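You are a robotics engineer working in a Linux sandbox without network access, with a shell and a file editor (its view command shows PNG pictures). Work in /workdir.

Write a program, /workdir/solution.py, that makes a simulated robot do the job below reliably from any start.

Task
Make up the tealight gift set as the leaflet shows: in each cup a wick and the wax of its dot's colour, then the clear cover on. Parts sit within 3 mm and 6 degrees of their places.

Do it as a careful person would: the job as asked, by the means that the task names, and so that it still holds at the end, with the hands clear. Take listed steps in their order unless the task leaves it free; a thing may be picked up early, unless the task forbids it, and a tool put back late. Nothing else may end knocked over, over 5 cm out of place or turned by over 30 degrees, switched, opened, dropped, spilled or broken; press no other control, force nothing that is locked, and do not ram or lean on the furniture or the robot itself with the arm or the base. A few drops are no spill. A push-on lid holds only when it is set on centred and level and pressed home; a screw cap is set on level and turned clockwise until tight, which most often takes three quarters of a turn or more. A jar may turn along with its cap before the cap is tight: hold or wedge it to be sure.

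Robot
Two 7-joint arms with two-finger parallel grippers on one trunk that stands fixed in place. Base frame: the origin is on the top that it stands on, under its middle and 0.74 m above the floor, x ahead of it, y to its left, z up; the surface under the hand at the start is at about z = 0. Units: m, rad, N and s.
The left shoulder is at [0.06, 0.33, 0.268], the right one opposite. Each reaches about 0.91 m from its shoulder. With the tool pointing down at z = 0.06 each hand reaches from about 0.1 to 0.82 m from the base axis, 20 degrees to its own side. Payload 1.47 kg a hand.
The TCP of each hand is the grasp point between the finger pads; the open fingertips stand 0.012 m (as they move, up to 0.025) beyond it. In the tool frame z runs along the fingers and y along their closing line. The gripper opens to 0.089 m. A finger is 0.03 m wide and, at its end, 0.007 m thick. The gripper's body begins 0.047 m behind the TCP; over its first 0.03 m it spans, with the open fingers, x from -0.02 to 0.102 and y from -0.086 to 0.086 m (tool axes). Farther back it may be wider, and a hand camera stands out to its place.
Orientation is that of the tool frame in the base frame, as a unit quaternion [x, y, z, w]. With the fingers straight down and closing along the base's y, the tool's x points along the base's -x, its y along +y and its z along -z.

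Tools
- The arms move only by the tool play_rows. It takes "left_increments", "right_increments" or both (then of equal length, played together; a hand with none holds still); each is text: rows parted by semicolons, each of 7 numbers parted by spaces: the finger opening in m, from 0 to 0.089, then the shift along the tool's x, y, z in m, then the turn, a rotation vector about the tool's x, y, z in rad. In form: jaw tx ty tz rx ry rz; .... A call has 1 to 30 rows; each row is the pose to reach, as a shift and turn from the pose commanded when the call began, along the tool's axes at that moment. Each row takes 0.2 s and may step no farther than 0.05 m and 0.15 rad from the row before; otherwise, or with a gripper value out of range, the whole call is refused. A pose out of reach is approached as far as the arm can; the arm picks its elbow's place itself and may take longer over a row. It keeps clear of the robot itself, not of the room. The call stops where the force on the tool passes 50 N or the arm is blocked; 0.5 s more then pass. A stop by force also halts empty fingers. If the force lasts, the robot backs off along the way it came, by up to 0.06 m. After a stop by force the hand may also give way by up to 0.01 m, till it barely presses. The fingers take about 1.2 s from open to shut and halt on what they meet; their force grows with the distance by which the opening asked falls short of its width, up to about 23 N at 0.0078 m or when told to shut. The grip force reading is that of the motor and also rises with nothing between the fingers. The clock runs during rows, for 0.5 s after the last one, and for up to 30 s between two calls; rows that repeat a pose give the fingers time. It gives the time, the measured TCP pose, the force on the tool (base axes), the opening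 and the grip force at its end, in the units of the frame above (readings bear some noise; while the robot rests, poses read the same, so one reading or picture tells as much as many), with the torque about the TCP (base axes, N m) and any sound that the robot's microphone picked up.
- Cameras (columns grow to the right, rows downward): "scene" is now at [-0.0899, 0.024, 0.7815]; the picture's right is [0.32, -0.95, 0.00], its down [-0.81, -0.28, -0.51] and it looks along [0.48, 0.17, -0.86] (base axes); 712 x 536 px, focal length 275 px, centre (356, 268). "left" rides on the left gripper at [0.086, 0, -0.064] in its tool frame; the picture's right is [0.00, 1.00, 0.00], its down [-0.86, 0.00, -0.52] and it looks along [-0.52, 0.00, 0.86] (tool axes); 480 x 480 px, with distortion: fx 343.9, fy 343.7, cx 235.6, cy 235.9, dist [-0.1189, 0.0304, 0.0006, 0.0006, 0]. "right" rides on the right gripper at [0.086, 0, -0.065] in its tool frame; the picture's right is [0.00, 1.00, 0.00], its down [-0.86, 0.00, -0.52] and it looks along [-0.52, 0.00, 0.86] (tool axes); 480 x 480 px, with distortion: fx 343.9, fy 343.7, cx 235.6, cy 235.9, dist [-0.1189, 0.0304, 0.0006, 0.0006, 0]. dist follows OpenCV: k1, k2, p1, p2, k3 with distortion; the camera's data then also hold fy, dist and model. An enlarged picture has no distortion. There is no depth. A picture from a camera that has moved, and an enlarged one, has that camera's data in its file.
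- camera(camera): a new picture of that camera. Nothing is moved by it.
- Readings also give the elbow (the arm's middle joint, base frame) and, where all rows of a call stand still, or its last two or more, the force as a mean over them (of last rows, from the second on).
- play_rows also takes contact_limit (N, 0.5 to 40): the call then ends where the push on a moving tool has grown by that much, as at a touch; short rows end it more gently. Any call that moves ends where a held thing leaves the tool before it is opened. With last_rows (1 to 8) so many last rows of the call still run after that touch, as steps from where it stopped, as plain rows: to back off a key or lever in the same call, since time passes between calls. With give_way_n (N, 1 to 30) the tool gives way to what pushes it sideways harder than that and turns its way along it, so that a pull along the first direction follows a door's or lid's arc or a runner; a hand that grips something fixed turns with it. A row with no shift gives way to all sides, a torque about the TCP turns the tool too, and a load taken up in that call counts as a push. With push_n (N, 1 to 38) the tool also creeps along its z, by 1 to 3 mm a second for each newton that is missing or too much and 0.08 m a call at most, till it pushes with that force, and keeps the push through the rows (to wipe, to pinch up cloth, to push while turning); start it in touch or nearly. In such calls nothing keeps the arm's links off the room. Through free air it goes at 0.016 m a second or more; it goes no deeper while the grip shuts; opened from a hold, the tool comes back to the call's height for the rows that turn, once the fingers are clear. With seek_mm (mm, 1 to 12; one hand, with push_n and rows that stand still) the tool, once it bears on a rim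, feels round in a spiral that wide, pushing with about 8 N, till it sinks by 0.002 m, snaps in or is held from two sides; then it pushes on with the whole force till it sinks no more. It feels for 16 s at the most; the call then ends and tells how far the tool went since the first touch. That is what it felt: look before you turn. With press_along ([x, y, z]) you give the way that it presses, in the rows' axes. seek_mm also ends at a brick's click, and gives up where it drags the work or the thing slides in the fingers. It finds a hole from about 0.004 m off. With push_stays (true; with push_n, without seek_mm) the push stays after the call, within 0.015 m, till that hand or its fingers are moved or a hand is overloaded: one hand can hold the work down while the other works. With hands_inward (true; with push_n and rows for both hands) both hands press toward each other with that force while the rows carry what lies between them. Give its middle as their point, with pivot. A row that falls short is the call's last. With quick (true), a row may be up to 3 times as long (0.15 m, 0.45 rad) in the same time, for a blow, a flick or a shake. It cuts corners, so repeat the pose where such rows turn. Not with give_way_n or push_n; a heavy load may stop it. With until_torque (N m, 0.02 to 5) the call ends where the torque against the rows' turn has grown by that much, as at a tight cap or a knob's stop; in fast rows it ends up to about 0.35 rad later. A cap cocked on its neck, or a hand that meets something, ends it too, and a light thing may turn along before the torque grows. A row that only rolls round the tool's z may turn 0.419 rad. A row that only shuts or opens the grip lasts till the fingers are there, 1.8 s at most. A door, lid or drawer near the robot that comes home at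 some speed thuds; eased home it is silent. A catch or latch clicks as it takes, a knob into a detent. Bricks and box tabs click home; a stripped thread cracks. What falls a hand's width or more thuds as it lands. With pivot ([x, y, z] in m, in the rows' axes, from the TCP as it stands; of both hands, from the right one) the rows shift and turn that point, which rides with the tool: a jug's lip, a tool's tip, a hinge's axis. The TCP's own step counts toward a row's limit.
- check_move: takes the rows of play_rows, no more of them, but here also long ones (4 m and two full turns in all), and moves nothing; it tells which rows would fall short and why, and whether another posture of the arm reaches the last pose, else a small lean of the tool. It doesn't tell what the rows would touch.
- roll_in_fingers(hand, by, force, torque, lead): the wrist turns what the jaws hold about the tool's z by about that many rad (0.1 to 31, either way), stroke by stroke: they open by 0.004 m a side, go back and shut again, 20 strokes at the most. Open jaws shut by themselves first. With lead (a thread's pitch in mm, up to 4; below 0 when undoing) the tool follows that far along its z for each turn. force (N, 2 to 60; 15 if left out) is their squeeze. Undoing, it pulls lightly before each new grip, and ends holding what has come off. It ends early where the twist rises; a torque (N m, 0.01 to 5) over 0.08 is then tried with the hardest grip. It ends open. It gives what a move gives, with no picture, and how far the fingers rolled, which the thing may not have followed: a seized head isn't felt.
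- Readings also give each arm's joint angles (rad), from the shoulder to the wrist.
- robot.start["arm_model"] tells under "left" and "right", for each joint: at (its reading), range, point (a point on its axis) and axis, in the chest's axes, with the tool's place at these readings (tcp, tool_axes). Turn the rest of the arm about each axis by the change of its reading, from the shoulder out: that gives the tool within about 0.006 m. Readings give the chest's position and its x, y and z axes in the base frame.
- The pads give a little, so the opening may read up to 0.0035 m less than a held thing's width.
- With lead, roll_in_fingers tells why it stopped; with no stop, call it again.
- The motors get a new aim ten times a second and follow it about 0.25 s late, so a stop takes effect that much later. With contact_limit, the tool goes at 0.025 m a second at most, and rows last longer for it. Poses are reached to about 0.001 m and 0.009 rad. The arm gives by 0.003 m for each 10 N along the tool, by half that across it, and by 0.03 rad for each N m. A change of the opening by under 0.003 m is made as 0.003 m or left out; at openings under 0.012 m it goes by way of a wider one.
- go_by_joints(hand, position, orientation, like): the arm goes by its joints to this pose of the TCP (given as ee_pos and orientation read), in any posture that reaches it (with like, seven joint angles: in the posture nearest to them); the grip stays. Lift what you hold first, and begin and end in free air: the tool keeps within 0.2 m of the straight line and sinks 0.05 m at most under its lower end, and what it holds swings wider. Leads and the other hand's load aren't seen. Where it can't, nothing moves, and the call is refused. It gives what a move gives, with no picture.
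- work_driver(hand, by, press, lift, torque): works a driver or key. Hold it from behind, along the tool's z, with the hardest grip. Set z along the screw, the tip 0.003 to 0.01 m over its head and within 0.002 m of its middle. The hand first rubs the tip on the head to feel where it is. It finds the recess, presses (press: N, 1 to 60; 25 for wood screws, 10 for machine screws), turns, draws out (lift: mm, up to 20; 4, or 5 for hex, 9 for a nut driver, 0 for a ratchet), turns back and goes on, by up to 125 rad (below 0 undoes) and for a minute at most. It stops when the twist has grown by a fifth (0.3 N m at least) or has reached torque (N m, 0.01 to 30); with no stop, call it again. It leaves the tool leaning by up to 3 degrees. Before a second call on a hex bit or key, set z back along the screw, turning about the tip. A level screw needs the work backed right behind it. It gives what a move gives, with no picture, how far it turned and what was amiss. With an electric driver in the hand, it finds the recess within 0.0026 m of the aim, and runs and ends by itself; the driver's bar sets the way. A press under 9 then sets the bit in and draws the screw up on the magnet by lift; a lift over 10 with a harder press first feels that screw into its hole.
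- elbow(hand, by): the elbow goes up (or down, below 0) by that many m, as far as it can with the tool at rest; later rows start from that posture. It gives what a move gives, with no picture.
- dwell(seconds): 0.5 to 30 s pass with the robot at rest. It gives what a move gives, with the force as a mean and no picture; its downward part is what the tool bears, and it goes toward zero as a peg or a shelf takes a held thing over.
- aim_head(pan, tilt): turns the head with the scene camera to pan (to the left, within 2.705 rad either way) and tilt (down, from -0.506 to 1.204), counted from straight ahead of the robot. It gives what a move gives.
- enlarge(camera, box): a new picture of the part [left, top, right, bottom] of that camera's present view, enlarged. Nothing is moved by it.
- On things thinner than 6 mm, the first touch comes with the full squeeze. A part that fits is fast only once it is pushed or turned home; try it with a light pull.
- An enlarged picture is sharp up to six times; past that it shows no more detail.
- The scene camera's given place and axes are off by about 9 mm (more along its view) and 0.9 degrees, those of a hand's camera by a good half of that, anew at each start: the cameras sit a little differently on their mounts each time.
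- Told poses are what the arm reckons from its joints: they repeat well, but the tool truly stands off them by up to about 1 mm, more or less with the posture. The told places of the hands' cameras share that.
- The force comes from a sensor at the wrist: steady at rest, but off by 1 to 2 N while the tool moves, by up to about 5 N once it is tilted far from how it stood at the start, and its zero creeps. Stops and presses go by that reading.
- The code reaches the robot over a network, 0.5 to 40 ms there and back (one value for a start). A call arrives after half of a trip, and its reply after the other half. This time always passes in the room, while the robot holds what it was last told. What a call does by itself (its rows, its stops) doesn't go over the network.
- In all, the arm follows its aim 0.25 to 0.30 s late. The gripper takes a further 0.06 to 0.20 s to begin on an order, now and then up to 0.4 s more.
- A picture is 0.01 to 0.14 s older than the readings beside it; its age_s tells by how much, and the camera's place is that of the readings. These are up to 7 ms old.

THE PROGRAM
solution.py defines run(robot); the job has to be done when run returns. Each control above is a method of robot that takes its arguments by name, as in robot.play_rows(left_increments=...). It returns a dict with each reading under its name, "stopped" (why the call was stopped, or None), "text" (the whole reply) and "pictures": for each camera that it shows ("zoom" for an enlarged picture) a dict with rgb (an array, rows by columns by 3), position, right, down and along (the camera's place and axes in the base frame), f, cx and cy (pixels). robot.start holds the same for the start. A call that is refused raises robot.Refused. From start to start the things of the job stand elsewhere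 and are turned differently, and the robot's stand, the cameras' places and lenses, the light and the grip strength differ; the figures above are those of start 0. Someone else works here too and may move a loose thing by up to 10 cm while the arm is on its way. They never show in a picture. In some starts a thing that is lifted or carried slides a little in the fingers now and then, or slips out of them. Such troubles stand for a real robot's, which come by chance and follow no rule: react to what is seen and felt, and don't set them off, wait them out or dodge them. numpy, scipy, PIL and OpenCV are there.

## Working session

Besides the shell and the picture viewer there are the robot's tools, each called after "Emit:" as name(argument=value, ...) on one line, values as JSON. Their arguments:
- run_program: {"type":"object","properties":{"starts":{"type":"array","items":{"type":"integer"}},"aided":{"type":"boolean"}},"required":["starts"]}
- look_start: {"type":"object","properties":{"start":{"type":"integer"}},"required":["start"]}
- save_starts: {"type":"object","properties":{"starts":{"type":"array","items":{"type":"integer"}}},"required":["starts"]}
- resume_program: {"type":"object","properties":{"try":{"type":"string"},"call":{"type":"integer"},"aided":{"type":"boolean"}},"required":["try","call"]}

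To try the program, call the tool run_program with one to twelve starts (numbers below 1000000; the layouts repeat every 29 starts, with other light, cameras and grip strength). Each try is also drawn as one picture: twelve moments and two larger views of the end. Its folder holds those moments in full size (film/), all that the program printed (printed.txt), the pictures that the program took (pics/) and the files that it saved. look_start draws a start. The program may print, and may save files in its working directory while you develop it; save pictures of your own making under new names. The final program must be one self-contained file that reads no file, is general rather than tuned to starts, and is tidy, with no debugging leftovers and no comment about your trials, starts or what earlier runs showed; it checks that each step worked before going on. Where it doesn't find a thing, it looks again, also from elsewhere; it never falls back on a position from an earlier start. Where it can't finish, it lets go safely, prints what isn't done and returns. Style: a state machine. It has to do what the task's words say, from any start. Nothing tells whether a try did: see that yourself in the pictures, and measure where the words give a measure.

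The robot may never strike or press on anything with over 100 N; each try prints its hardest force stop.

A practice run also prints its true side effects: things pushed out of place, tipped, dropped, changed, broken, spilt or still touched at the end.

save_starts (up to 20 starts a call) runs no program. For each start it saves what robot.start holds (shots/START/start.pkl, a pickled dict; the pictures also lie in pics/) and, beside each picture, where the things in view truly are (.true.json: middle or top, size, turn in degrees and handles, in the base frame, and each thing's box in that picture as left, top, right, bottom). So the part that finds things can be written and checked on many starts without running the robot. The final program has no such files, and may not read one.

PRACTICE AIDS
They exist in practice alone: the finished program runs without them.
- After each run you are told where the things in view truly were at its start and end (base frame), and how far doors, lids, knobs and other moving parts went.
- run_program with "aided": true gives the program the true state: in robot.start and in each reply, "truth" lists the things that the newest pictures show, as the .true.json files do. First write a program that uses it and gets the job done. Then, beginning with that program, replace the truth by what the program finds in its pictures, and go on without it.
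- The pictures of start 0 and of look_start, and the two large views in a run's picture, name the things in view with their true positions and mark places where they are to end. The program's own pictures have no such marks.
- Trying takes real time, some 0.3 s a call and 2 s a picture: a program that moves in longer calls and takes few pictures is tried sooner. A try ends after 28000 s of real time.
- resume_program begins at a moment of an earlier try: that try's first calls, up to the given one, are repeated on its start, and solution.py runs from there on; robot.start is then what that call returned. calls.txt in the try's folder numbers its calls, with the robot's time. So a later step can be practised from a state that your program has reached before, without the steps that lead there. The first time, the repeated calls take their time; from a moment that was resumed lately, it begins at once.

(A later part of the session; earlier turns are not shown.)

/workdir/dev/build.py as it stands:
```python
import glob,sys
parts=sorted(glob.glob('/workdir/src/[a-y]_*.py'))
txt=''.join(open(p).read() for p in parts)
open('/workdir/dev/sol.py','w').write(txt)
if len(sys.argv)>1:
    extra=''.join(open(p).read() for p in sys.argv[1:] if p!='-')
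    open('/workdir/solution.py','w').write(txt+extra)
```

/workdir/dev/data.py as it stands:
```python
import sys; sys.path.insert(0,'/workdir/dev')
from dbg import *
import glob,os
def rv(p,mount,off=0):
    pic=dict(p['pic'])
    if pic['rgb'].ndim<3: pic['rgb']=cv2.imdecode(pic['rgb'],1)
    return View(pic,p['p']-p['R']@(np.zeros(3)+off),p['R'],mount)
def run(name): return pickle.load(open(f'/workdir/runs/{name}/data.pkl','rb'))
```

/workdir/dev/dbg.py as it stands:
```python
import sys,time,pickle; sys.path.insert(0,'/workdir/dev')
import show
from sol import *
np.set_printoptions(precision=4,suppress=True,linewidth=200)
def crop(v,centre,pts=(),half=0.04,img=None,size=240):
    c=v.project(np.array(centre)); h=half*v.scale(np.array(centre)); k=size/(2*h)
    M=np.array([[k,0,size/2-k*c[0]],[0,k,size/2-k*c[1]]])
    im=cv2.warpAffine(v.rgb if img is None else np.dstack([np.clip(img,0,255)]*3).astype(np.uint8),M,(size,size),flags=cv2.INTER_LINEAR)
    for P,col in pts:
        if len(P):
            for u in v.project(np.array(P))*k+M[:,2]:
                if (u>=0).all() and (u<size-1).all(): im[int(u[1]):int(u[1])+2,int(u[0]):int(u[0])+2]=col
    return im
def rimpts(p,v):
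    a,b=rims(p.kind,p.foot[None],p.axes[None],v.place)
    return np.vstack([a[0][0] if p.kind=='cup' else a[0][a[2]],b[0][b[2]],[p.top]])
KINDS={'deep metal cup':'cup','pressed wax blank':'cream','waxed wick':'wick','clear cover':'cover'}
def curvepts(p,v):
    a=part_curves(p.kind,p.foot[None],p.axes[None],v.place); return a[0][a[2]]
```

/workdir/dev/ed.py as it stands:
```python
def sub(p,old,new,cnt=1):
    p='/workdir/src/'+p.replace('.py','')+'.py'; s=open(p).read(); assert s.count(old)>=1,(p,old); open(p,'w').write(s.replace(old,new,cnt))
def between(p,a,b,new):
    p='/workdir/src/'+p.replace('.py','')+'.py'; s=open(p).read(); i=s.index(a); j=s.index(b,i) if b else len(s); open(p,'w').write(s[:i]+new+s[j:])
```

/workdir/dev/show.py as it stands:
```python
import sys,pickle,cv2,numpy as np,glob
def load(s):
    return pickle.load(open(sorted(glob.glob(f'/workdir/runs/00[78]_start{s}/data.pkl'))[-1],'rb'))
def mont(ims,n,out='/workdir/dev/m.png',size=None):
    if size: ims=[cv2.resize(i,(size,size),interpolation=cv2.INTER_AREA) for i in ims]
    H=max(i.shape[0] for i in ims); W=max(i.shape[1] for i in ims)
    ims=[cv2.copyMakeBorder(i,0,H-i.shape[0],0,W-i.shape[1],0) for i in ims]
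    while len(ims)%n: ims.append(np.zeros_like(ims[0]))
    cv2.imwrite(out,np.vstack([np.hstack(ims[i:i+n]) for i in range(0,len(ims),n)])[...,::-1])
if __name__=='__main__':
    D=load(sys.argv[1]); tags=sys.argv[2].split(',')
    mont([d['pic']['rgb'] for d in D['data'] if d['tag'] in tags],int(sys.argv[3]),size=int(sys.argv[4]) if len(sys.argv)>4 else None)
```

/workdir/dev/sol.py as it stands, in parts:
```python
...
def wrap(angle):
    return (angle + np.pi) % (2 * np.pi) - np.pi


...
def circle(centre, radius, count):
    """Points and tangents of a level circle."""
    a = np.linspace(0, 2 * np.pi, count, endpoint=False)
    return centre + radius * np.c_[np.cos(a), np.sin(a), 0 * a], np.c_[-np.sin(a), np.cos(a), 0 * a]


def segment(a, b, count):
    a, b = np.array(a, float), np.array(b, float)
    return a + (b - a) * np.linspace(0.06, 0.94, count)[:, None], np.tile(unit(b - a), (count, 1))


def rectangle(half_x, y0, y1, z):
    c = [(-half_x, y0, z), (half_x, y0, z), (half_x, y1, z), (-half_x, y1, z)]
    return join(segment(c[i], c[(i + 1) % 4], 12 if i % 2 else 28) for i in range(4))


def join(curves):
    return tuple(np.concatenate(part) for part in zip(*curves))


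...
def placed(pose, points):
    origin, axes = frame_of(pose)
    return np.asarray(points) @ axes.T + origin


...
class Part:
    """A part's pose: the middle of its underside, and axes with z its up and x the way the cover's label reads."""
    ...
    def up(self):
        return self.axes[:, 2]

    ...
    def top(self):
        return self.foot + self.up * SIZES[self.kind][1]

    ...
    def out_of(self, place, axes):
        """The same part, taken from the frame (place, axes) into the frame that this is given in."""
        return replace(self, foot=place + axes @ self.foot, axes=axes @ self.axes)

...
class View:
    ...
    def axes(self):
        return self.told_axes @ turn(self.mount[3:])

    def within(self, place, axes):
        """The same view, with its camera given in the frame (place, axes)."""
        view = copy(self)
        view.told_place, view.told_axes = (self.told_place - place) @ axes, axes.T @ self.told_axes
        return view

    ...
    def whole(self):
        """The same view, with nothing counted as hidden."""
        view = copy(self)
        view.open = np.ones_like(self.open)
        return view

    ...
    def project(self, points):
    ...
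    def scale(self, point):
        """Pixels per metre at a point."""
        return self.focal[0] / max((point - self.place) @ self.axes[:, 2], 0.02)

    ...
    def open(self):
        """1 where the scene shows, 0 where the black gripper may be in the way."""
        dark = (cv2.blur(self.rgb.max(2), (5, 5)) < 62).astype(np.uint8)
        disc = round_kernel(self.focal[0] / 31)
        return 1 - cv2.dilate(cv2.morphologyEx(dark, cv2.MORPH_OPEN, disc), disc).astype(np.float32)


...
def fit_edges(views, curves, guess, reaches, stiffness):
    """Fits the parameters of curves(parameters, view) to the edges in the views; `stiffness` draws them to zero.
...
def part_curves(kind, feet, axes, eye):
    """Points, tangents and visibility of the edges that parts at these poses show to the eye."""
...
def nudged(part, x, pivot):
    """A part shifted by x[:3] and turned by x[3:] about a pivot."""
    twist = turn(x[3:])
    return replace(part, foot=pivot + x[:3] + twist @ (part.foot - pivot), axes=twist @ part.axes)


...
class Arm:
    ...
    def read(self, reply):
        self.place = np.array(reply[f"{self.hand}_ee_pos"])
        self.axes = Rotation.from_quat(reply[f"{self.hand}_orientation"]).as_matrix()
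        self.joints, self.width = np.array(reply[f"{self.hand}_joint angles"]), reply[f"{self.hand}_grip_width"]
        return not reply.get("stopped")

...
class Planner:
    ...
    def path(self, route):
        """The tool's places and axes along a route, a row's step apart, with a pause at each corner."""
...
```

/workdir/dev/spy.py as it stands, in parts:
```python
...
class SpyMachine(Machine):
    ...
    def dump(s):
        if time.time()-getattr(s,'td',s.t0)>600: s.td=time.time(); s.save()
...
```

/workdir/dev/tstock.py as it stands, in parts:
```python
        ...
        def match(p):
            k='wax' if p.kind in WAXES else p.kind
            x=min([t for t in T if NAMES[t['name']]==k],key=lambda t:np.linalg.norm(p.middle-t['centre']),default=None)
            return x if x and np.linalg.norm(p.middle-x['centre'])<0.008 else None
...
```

```bash
cd /workdir/dev && cat > t24.py <<'E'
from data import *
import multiprocessing as mp
cv2.setNumThreads(1)
def job(name):
    try: D=run(name)
    except Exception: return []
    L=D['data']; out=[]
    for i,d in enumerate(L[:-1]):
        if d['state']=='carry' and d['held'][0]=='cover' and L[i+1]['state']=='insert':
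            p=d['pics'][-1]; R=p['R']; T=[t for q in d['pics'] for t in q['truth'] if 'cover' in t['name']]; H=[t for q in d['pics'] for t in q['truth'] if 'holder' in t['name']]
            if not T or not H: continue
            exp,fit=Part(*d['held']),Part(*L[i+1]['held']); h=L[i+1]['holder']
            e=lambda part:((part.out_of(p['p'],R).middle-T[0]['centre'])@R*1000)
            eh=(placed(h,[0,-0.00495,0.012])-H[0]['centre'])@R*1000
            out.append((name,e(exp),e(fit),eh,np.degrees(wrap(2*(h[2]-np.radians(H[0]['yaw'])))/2)))
    return out
names=sorted(os.path.basename(n) for n in glob.glob('/workdir/runs/0[12]*') if os.path.basename(n)[:3] in('016','018','020','021','022','023','024'))
with mp.Pool(2) as p: O=[o for r in p.map(job,names) for o in r]
for o in O: print(o[0],o[1].round(1),o[2].round(1),o[3].round(1),(o[2]-o[3])[:2].round(1))
for k in(1,2,3): A=np.array([o[k] for o in O]); print(A.mean(0).round(2),A.std(0).round(2))
for k in(1,2): A=np.array([o[k]-o[3] for o in O]); print(A.mean(0).round(2),A.std(0).round(2))
E
python3 t24.py
```

```text
016_start175 [ 0.6 -0.1  0.2] [-0.4 -0.1  0.6] [ 0.6 -0.3 -0.1] [-1.1  0.2]
016_start179 [-0.1  0.3 -0.3] [-1.   0.3  0. ] [ 0.2  0.5 -0. ] [-1.2 -0.2]
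016_start182 [-0.8 -0.2  0.6] [-1.4 -0.1  0.8] [-0.3 -0.3 -0.9] [-1.1  0.1]
016_start185 [-0.  -0.3  0.1] [-1.  -0.4  0.4] [0.3 0.3 0. ] [-1.2 -0.6]
016_start187 [-0.5 -0.2 -4.1] [-1.7 -0.3  0.4] [-0.6  0.5  0.6] [-1.1 -0.7]
016_start188 [-0.1 -0.5  0.3] [-0.8 -0.6  0.6] [ 0.6 -0.  -0.8] [-1.4 -0.6]
016_start195 [-0.1 -0.3 -0.5] [-1.3 -0.2  0.1] [-1.1 -0.9 -0.2] [-0.3  0.7]
016_start195 [-1.2  0.   0.1] [-2.2  0.1  0.7] [-0.9 -0.9  0.1] [-1.2  1. ]
016_start198 [-0.6 -0.1 -3.4] [-1.4 -0.1  0.6] [ 0.2 -0.4 -0.3] [-1.6  0.3]
016_start202 [-0.9 -0.5 -0. ] [-1.5 -0.5  0.4] [-0.9 -0.6  0. ] [-0.7  0.1]
018_start203 [0.4 0.2 0.5] [-0.8  0.2  0.7] [-0.3  0.4 -0. ] [-0.5 -0.2]
018_start205 [-0.1 -0.4  0.2] [-1.3 -0.5  0.5] [0.8 0.1 0.4] [-2.  -0.6]
018_start206 [-1.  -0.4 -0.1] [-1.8 -0.4  0.3] [-0.9 -0.3 -0. ] [-0.9 -0. ]
018_start207 [-0.4  0.6  0.4] [-1.3  0.6  0.8] [-0.1  0.4 -0.1] [-1.2  0.2]
018_start209 [-0.3 -0.1 -0. ] [-0.9 -0.   0.2] [ 0.  -0.7 -0.2] [-0.9  0.7]
018_start210 [ 0.  -0.1  0.5] [-0.5 -0.   0.6] [ 0.8 -0.2 -0. ] [-1.3  0.2]
018_start212 [-0.3  0.1 -0.1] [-1.6  0.   0.7] [-0.5  0.1  0.7] [-1.1 -0. ]
018_start221 [ 0.2  0.  -0.3] [-1.1  0.1  0.7] [ 0.3 -0.  -0.4] [-1.3  0.1]
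018_start223 [-0.6 -1.   0.1] [-1.5 -1.   0.3] [-0.6 -0.6 -0. ] [-0.8 -0.4]
018_start224 [-0.1  0.3 -0.1] [-1.8  0.3  1. ] [-0.1 -1.1  0.2] [-1.7  1.4]
020_start244 [ 0.2  0.5 -0.8] [-1.4  0.4  0.5] [0.6 0.2 0.5] [-2.   0.1]
020_start244 [ 0.1 -0.1 -0.4] [-1.5  0.1  0.6] [0.6 0.  0.9] [-2.1  0.1]
020_start247 [ 1.2  0.1 -1.3] [-0.3 -0.   0.3] [ 0.2 -0.4 -0.6] [-0.5  0.3]
020_start248 [-0.3  0.2 -1. ] [-1.6  0.1 -0. ] [-0.2 -0.   0.3] [-1.4  0.2]
020_start248 [-1.7 -0.8  2.6] [-1.1 -0.8  0.6] [-0.1 -0.5 -0.4] [-1.  -0.3]
020_start248 [ 0.5 -0.3 -1.9] [-1.2 -0.2 -0.4] [-0.  -0.1 -0.9] [-1.2 -0.1]
020_start249 [-0.6  0.2 -1. ] [-1.9 -0.   0.9] [-0.2 -1.3  0.7] [-1.7  1.3]
020_start249 [-0.6  0.1  0.8] [-1.2  0.1  0.9] [ 0.1 -0.8  0.1] [-1.3  0.9]
020_start251 [ 0.8 -0.1 -1.3] [-0.8 -0.   0.9] [-0.3  0.3 -0.1] [-0.6 -0.3]
020_start251 [ 0.8  0.7 -0.6] [-0.2  0.6 -0.1] [ 0.1  0.2 -0.1] [-0.3  0.4]
020_start251 [ 0.7  0.1 -2. ] [-0.6  0.2  0.3] [0.  0.3 0.1] [-0.6 -0.1]
020_start254 [ 0.7 -0.  -0.5] [-1.6 -0.   0.3] [-0.2  0.2 -0. ] [-1.5 -0.3]
020_start254 [ 0.6  0.3 -0.7] [-0.6  0.4  0.1] [ 0.  -0.1  0.2] [-0.6  0.5]
020_start254 [-0.7 -0.   0.2] [-1.1  0.3  0.2] [ 0.8  0.1 -0.4] [-1.8  0.2]
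020_start255 [ 0.5  0.8 -0.4] [-1.   0.8  0.8] [0.4 0.3 0.2] [-1.4  0.5]
020_start255 [ 0.1  0.2 -1. ] [-1.8  0.1  1. ] [-0.6 -0.1  0.2] [-1.3  0.3]
020_start257 [ 0.8 -0.  -1.3] [-0.4 -0.  -0.1] [-0.   0.6 -0.3] [-0.4 -0.6]
020_start257 [ 0.1 -0.7 -0.6] [-0.8 -0.6  0.2] [ 0.2 -0.8 -0.5] [-1.   0.1]
020_start257 [ 0.8  0.8 -1.7] [-1.4  0.6  0.2] [ 0.1  0.5 -0.3] [-1.5  0. ]
020_start258 [ 0.7 -0.3 -0.7] [-0.9 -0.3  0.4] [ 0.4 -0.1 -0.5] [-1.3 -0.2]
020_start258 [ 0.1 -0.3 -1.1] [-1.5 -0.3  0.3] [ 0.1 -0.1 -0.6] [-1.6 -0.2]
021_start255 [ 1.  -0.1 -6.6] [-0.7 -0.1  0.2] [ 0.4 -0.4  0.2] [-1.1  0.3]
022_start249 [ 0.6 -0.4 -0.3] [-1.  -0.5  0.3] [ 0.   0.9 -0.2] [-1.  -1.4]
023_start244 [-0.2 -0.3 -1.6] [-2.1 -0.4  0.3] [-0.5 -0.1  0.6] [-1.6 -0.3]
024_start261 [ 1.3 -0.3 -1.5] [-1.  -0.3  0.2] [ 1.1 -0.1 -0.2] [-2.  -0.2]
024_start262 [-0.1 -0.4 -0.5] [-1.4 -0.3  0.4] [ 0.  0. -0.] [-1.4 -0.4]
024_start263 [-0.7  0.2 -1.3] [-1.7  0.3 -0. ] [-0.2  0.6 -0.2] [-1.4 -0.3]
024_start264 [-0.1 -0.4 -0.1] [-1.5 -0.3  0.7] [-0.6 -0.4  0.3] [-0.9  0.1]
024_start265 [0.4 0.3 0.2] [-0.8  0.3  0.9] [ 0.3 -0.7 -0.3] [-1.1  1. ]
024_start266 [ 0.2  0.2 -0.8] [-0.7  0.1 -0. ] [ 0.9  0.4 -0.4] [-1.6 -0.3]
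024_start267 [1.4 0.1 0.1] [-0.4  0.2  0.6] [-0.4  0.8 -0.7] [-0.  -0.6]
024_start268 [-0.5 -0.4 -3.1] [-1.5 -0.4  0.3] [ 0.8 -0.1 -0.1] [-2.3 -0.3]
024_start269 [ 0.   0.  -0.5] [-1.7  0.1  0.5] [ 0.6 -0.  -0.4] [-2.3  0.1]
024_start270 [-0.6  0.1  0.2] [-0.8 -0.   0.9] [-0.4 -0.1  0.4] [-0.4  0.1]
024_start271 [ 0.4 -1.3 -2.2] [-1.5 -1.   0.6] [-0.2 -1.9  0. ] [-1.3  0.9]
024_start272 [ 0.4  0.4 -0.9] [-1.   0.4  0.6] [ 0.2  0.5 -0.1] [-1.2 -0.1]
[ 0.05 -0.07 -0.71] [0.64 0.4  1.33]
[-1.17 -0.06  0.44] [0.46 0.38 0.31]
[ 0.03 -0.11 -0.07] [0.49 0.53 0.39]
[ 0.02  0.04 -0.64] [0.65 0.52 1.44]
[-1.2   0.05  0.51] [0.5  0.51 0.43]
```

```bash
cd /workdir/dev && cat dbg.py | head -30; cat > t25.py <<'E'
from data import *
from show import mont
ims=[]
for name in ['024_start262','024_start269']:
    D=run(name); L=D['data']
    for i,d in enumerate(L[:-1]):
        if d['state']=='carry' and d['held'][0]=='cover':
            p=d['pics'][-1]; v=rv(p,D['mount']).within(p['p'],p['R']).whole(); fit=Part(*L[i+1]['held'])
            im=cv2.resize(v.rgb,None,fx=2,fy=2,interpolation=cv2.INTER_CUBIC)
            pts,_,vis=part_curves('cover',fit.foot[None],fit.axes[None],v.place)
            for q in v.project(pts[0][vis[0]]): cv2.circle(im,tuple(((q+.5)*2-.5).round().astype(int).tolist()),2,(255,0,0),-1)
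            ims.append(im); print(v.rgb.shape,v.scale(fit.top))
mont(ims,2,size=900)
E
python3 t25.py
```

```text
import sys,time,pickle; sys.path.insert(0,'/workdir/dev')
import show
from sol import *
np.set_printoptions(precision=4,suppress=True,linewidth=200)
def crop(v,centre,pts=(),half=0.04,img=None,size=240):
    c=v.project(np.array(centre)); h=half*v.scale(np.array(centre)); k=size/(2*h)
    M=np.array([[k,0,size/2-k*c[0]],[0,k,size/2-k*c[1]]])
    im=cv2.warpAffine(v.rgb if img is None else np.dstack([np.clip(img,0,255)]*3).astype(np.uint8),M,(size,size),flags=cv2.INTER_LINEAR)
    for P,col in pts:
        if len(P):
            for u in v.project(np.array(P))*k+M[:,2]:
                if (u>=0).all() and (u<size-1).all(): im[int(u[1]):int(u[1])+2,int(u[0]):int(u[0])+2]=col
    return im
def rimpts(p,v):
    a,b=rims(p.kind,p.foot[None],p.axes[None],v.place)
    return np.vstack([a[0][0] if p.kind=='cup' else a[0][a[2]],b[0][b[2]],[p.top]])
KINDS={'deep metal cup':'cup','pressed wax blank':'cream','waxed wick':'wick','clear cover':'cover'}
def curvepts(p,v):
    a=part_curves(p.kind,p.foot[None],p.axes[None],v.place); return a[0][a[2]]
(480, 480, 3) 5285.493471117688
(480, 480, 3) 5252.325528206388
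```

View /workdir/dev/m.png

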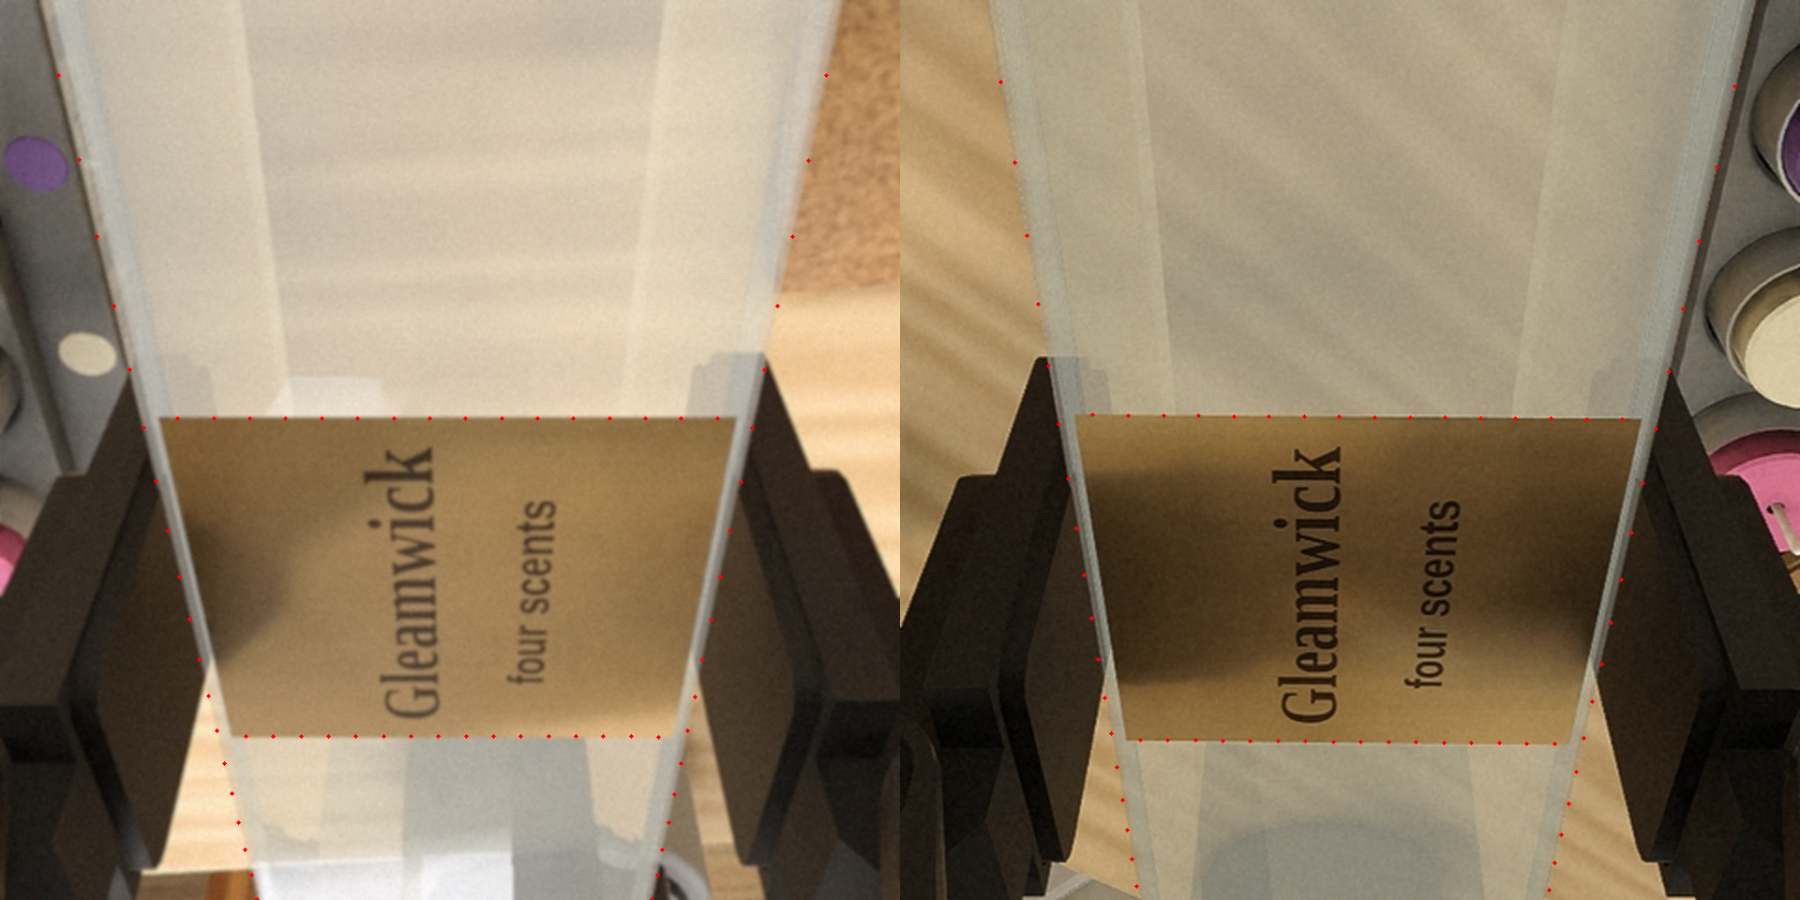

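```bash
cd /workdir/dev && cat > t26.py <<'E'
from data import *
import sol, multiprocessing as mp
cv2.setNumThreads(1)
def load(name):
    D=run(name); L=D['data']; out=[]
    for i,d in enumerate(L[:-1]):
        if d['state']=='carry' and d['held'][0]=='cover' and L[i+1]['state']=='insert':
            p=d['pics'][-1]; T=[t for q in d['pics'] for t in q['truth'] if 'cover' in t['name']]
            if T: out.append((p,D['mount'],Part(*L[i+1]['held']),T[0]))
    return out
names=sorted(os.path.basename(n) for n in glob.glob('/workdir/runs/0[12]*') if os.path.basename(n)[:3] in('016','018','020','024'))
if not os.path.exists('held.pkl'):
    with mp.Pool(2) as p: pickle.dump([o for r in p.map(load,names) for o in r],open('held.pkl','wb'))
S=pickle.load(open('held.pkl','rb'))
V=[rv(p,m).within(p['p'],p['R']).whole() for p,m,_,_ in S]
def test(tag,curve):
    E=[]
    for v,(p,m,part,T) in zip(V,S):
        def curves(x,view):
            q=nudged(part,x,part.top); pts,tan=curve; return pts@q.axes.T+q.foot,tan@q.axes.T,np.ones(len(pts),bool)
        x,share=fit_edges([v],curves,np.zeros(6),(0.0006,0.0004,0.0003,0.0003),np.array([30,30,30,20,1,1]))
        q=nudged(part,x,part.top); w=q.out_of(p['p'],p['R'])
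        E.append(np.r_[(w.middle-T['centre'])@p['R']*1000,np.degrees([w.up@p['R'][:,0],q.up[1],q.axes[1,0]*np.sign(q.axes[0,0])]),q.top[1]*1000,share])
    E=np.array(E); print(tag,np.median(E,0).round(2),E.std(0).round(2))
h=0.046
for lw in (0.0248,0.025,0.0252):
  for ll in (0.025,):
    test(('label',lw,ll),rectangle(ll,-lw,lw,h))
for r in (0.0268,0.0265,0.0263):
    test(('edges',r),join([rectangle(0.1045,-r,r,h)]+[segment((x,-r,h),(x,r,h),16) for x in(-.025,.025)]))
E
python3 t26.py
```

```text
('label', 0.0248, 0.025) [ 0.3  -0.   -0.6  -0.53 -0.07 -0.05 -0.01  1.  ] [0.49 0.38 0.32 3.99 0.5  0.22 0.12 0.  ]
('label', 0.025, 0.025) [-0.45 -0.01 -0.07 -0.24 -0.08 -0.05 -0.01  1.  ] [0.49 0.38 0.31 4.04 0.5  0.22 0.11 0.  ]
('label', 0.0252, 0.025) [-1.17 -0.01  0.45  0.07 -0.08 -0.05 -0.02  1.  ] [0.5  0.38 0.31 4.08 0.5  0.22 0.11 0.  ]
('edges', 0.0268) [-1.23 -0.02  0.48 -0.01 -0.07 -0.03 -0.02  0.99] [0.48 0.38 0.34 4.09 0.49 0.22 0.11 0.02]
('edges', 0.0265) [-0.37  0.   -0.1  -0.29 -0.07 -0.06 -0.01  0.99] [0.44 0.38 0.32 4.02 0.5  0.21 0.11 0.02]
('edges', 0.0263) [ 0.2   0.01 -0.55 -0.53 -0.05 -0.04 -0.02  0.99] [0.47 0.38 0.35 3.99 0.5  0.21 0.13 0.02]
```

```bash
cd /workdir/dev && python3 -c "
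from ed import *
sub('a_head','\"cover\": (0.0268, 0.046)','\"cover\": (0.0264, 0.046)')
"; ls ../runs/024_start261 ../runs/024_start261/film; cat > t27.py <<'E'
import glob,re,numpy as np,sys
from collections import defaultdict
R=defaultdict(list)
for f in sorted(sum([glob.glob(f'/workdir/runs/{a}/log.txt') for a in sys.argv[1:]],[])):
    L=open(f).read().split('\n')
    for i,l in enumerate(L):
        m=re.match(r"\[insert\] \('(\w+)'",l)
        if m:
            ins=[]
            for x in L[i+1:i+8]:
                if x.startswith('['): break
                if x.strip().startswith(('inserted','sought')): ins.append((np.array([float(t) for t in re.findall(r'\[([^\]]*)\]',x)[0].split()])*1000).round(1))
            if ins: R[m[1]].append((f.split('/')[3],ins))
for k,v in R.items():
    z=np.array([i[0][2] for _,i in v]); print(k,len(v),'z pct',np.percentile(z,[0,10,50,90,100]),'sought',sum(len(i)>1 for _,i in v))
    for n,i in v:
        if len(i)>1 or i[0][2]>(5 if k=='wax' else 2.5): print('   ',n,[x.tolist() for x in i])
E
python3 t27.py '018*' '020*' '024*'
```

```text
../runs/024_start261:
calls.txt
data.pkl
film
film.png
log.txt
pics
printed.txt
solution.py

../runs/024_start261/film:
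00_0s.png
01_36s.png
02_59s.png
03_137s.png
04_191s.png
05_267s.png
06_329s.png
07_478s.png
08_671s.png
09_874s.png
10_971s.png
11_1125s.png
cup 131 z pct [-0.3  0.2  0.5  1.1  3.3] sought 0
    020_start249 [[-0.3, -0.0, 3.3]]
wick 132 z pct [-2.1 -1.3 -0.6  0.2  2.1] sought 0
wax 131 z pct [-1.5 -0.7 -0.2  1.   2.9] sought 0
cover 26 z pct [-1.2 -0.8 -0.3  3.4  7.6] sought 5
    018_start221 [[1.0, -0.8, 2.7], [0.4, -0.1, 2.3], [-6.4, 2.6, -3.6]]
    020_start254 [[1.3, -0.9, 3.5], [1.3, -0.7, 3.3], [-2.2, -1.9, -1.0]]
    024_start261 [[0.8, 0.1, 3.7], [1.3, 0.1, 3.7], [-11.0, -2.4, -4.5]]
    024_start271 [[0.3, 0.4, 7.6], [0.4, 0.3, 7.3], [-0.4, -0.4, -1.0]]
    024_start272 [[0.7, -1.1, 3.3], [0.8, -1.2, 3.3], [-6.8, -1.0, -3.7]]
```

```bash
cd /workdir && python3 dev/build.py dev/spy.py
```

```text
(no output)
```

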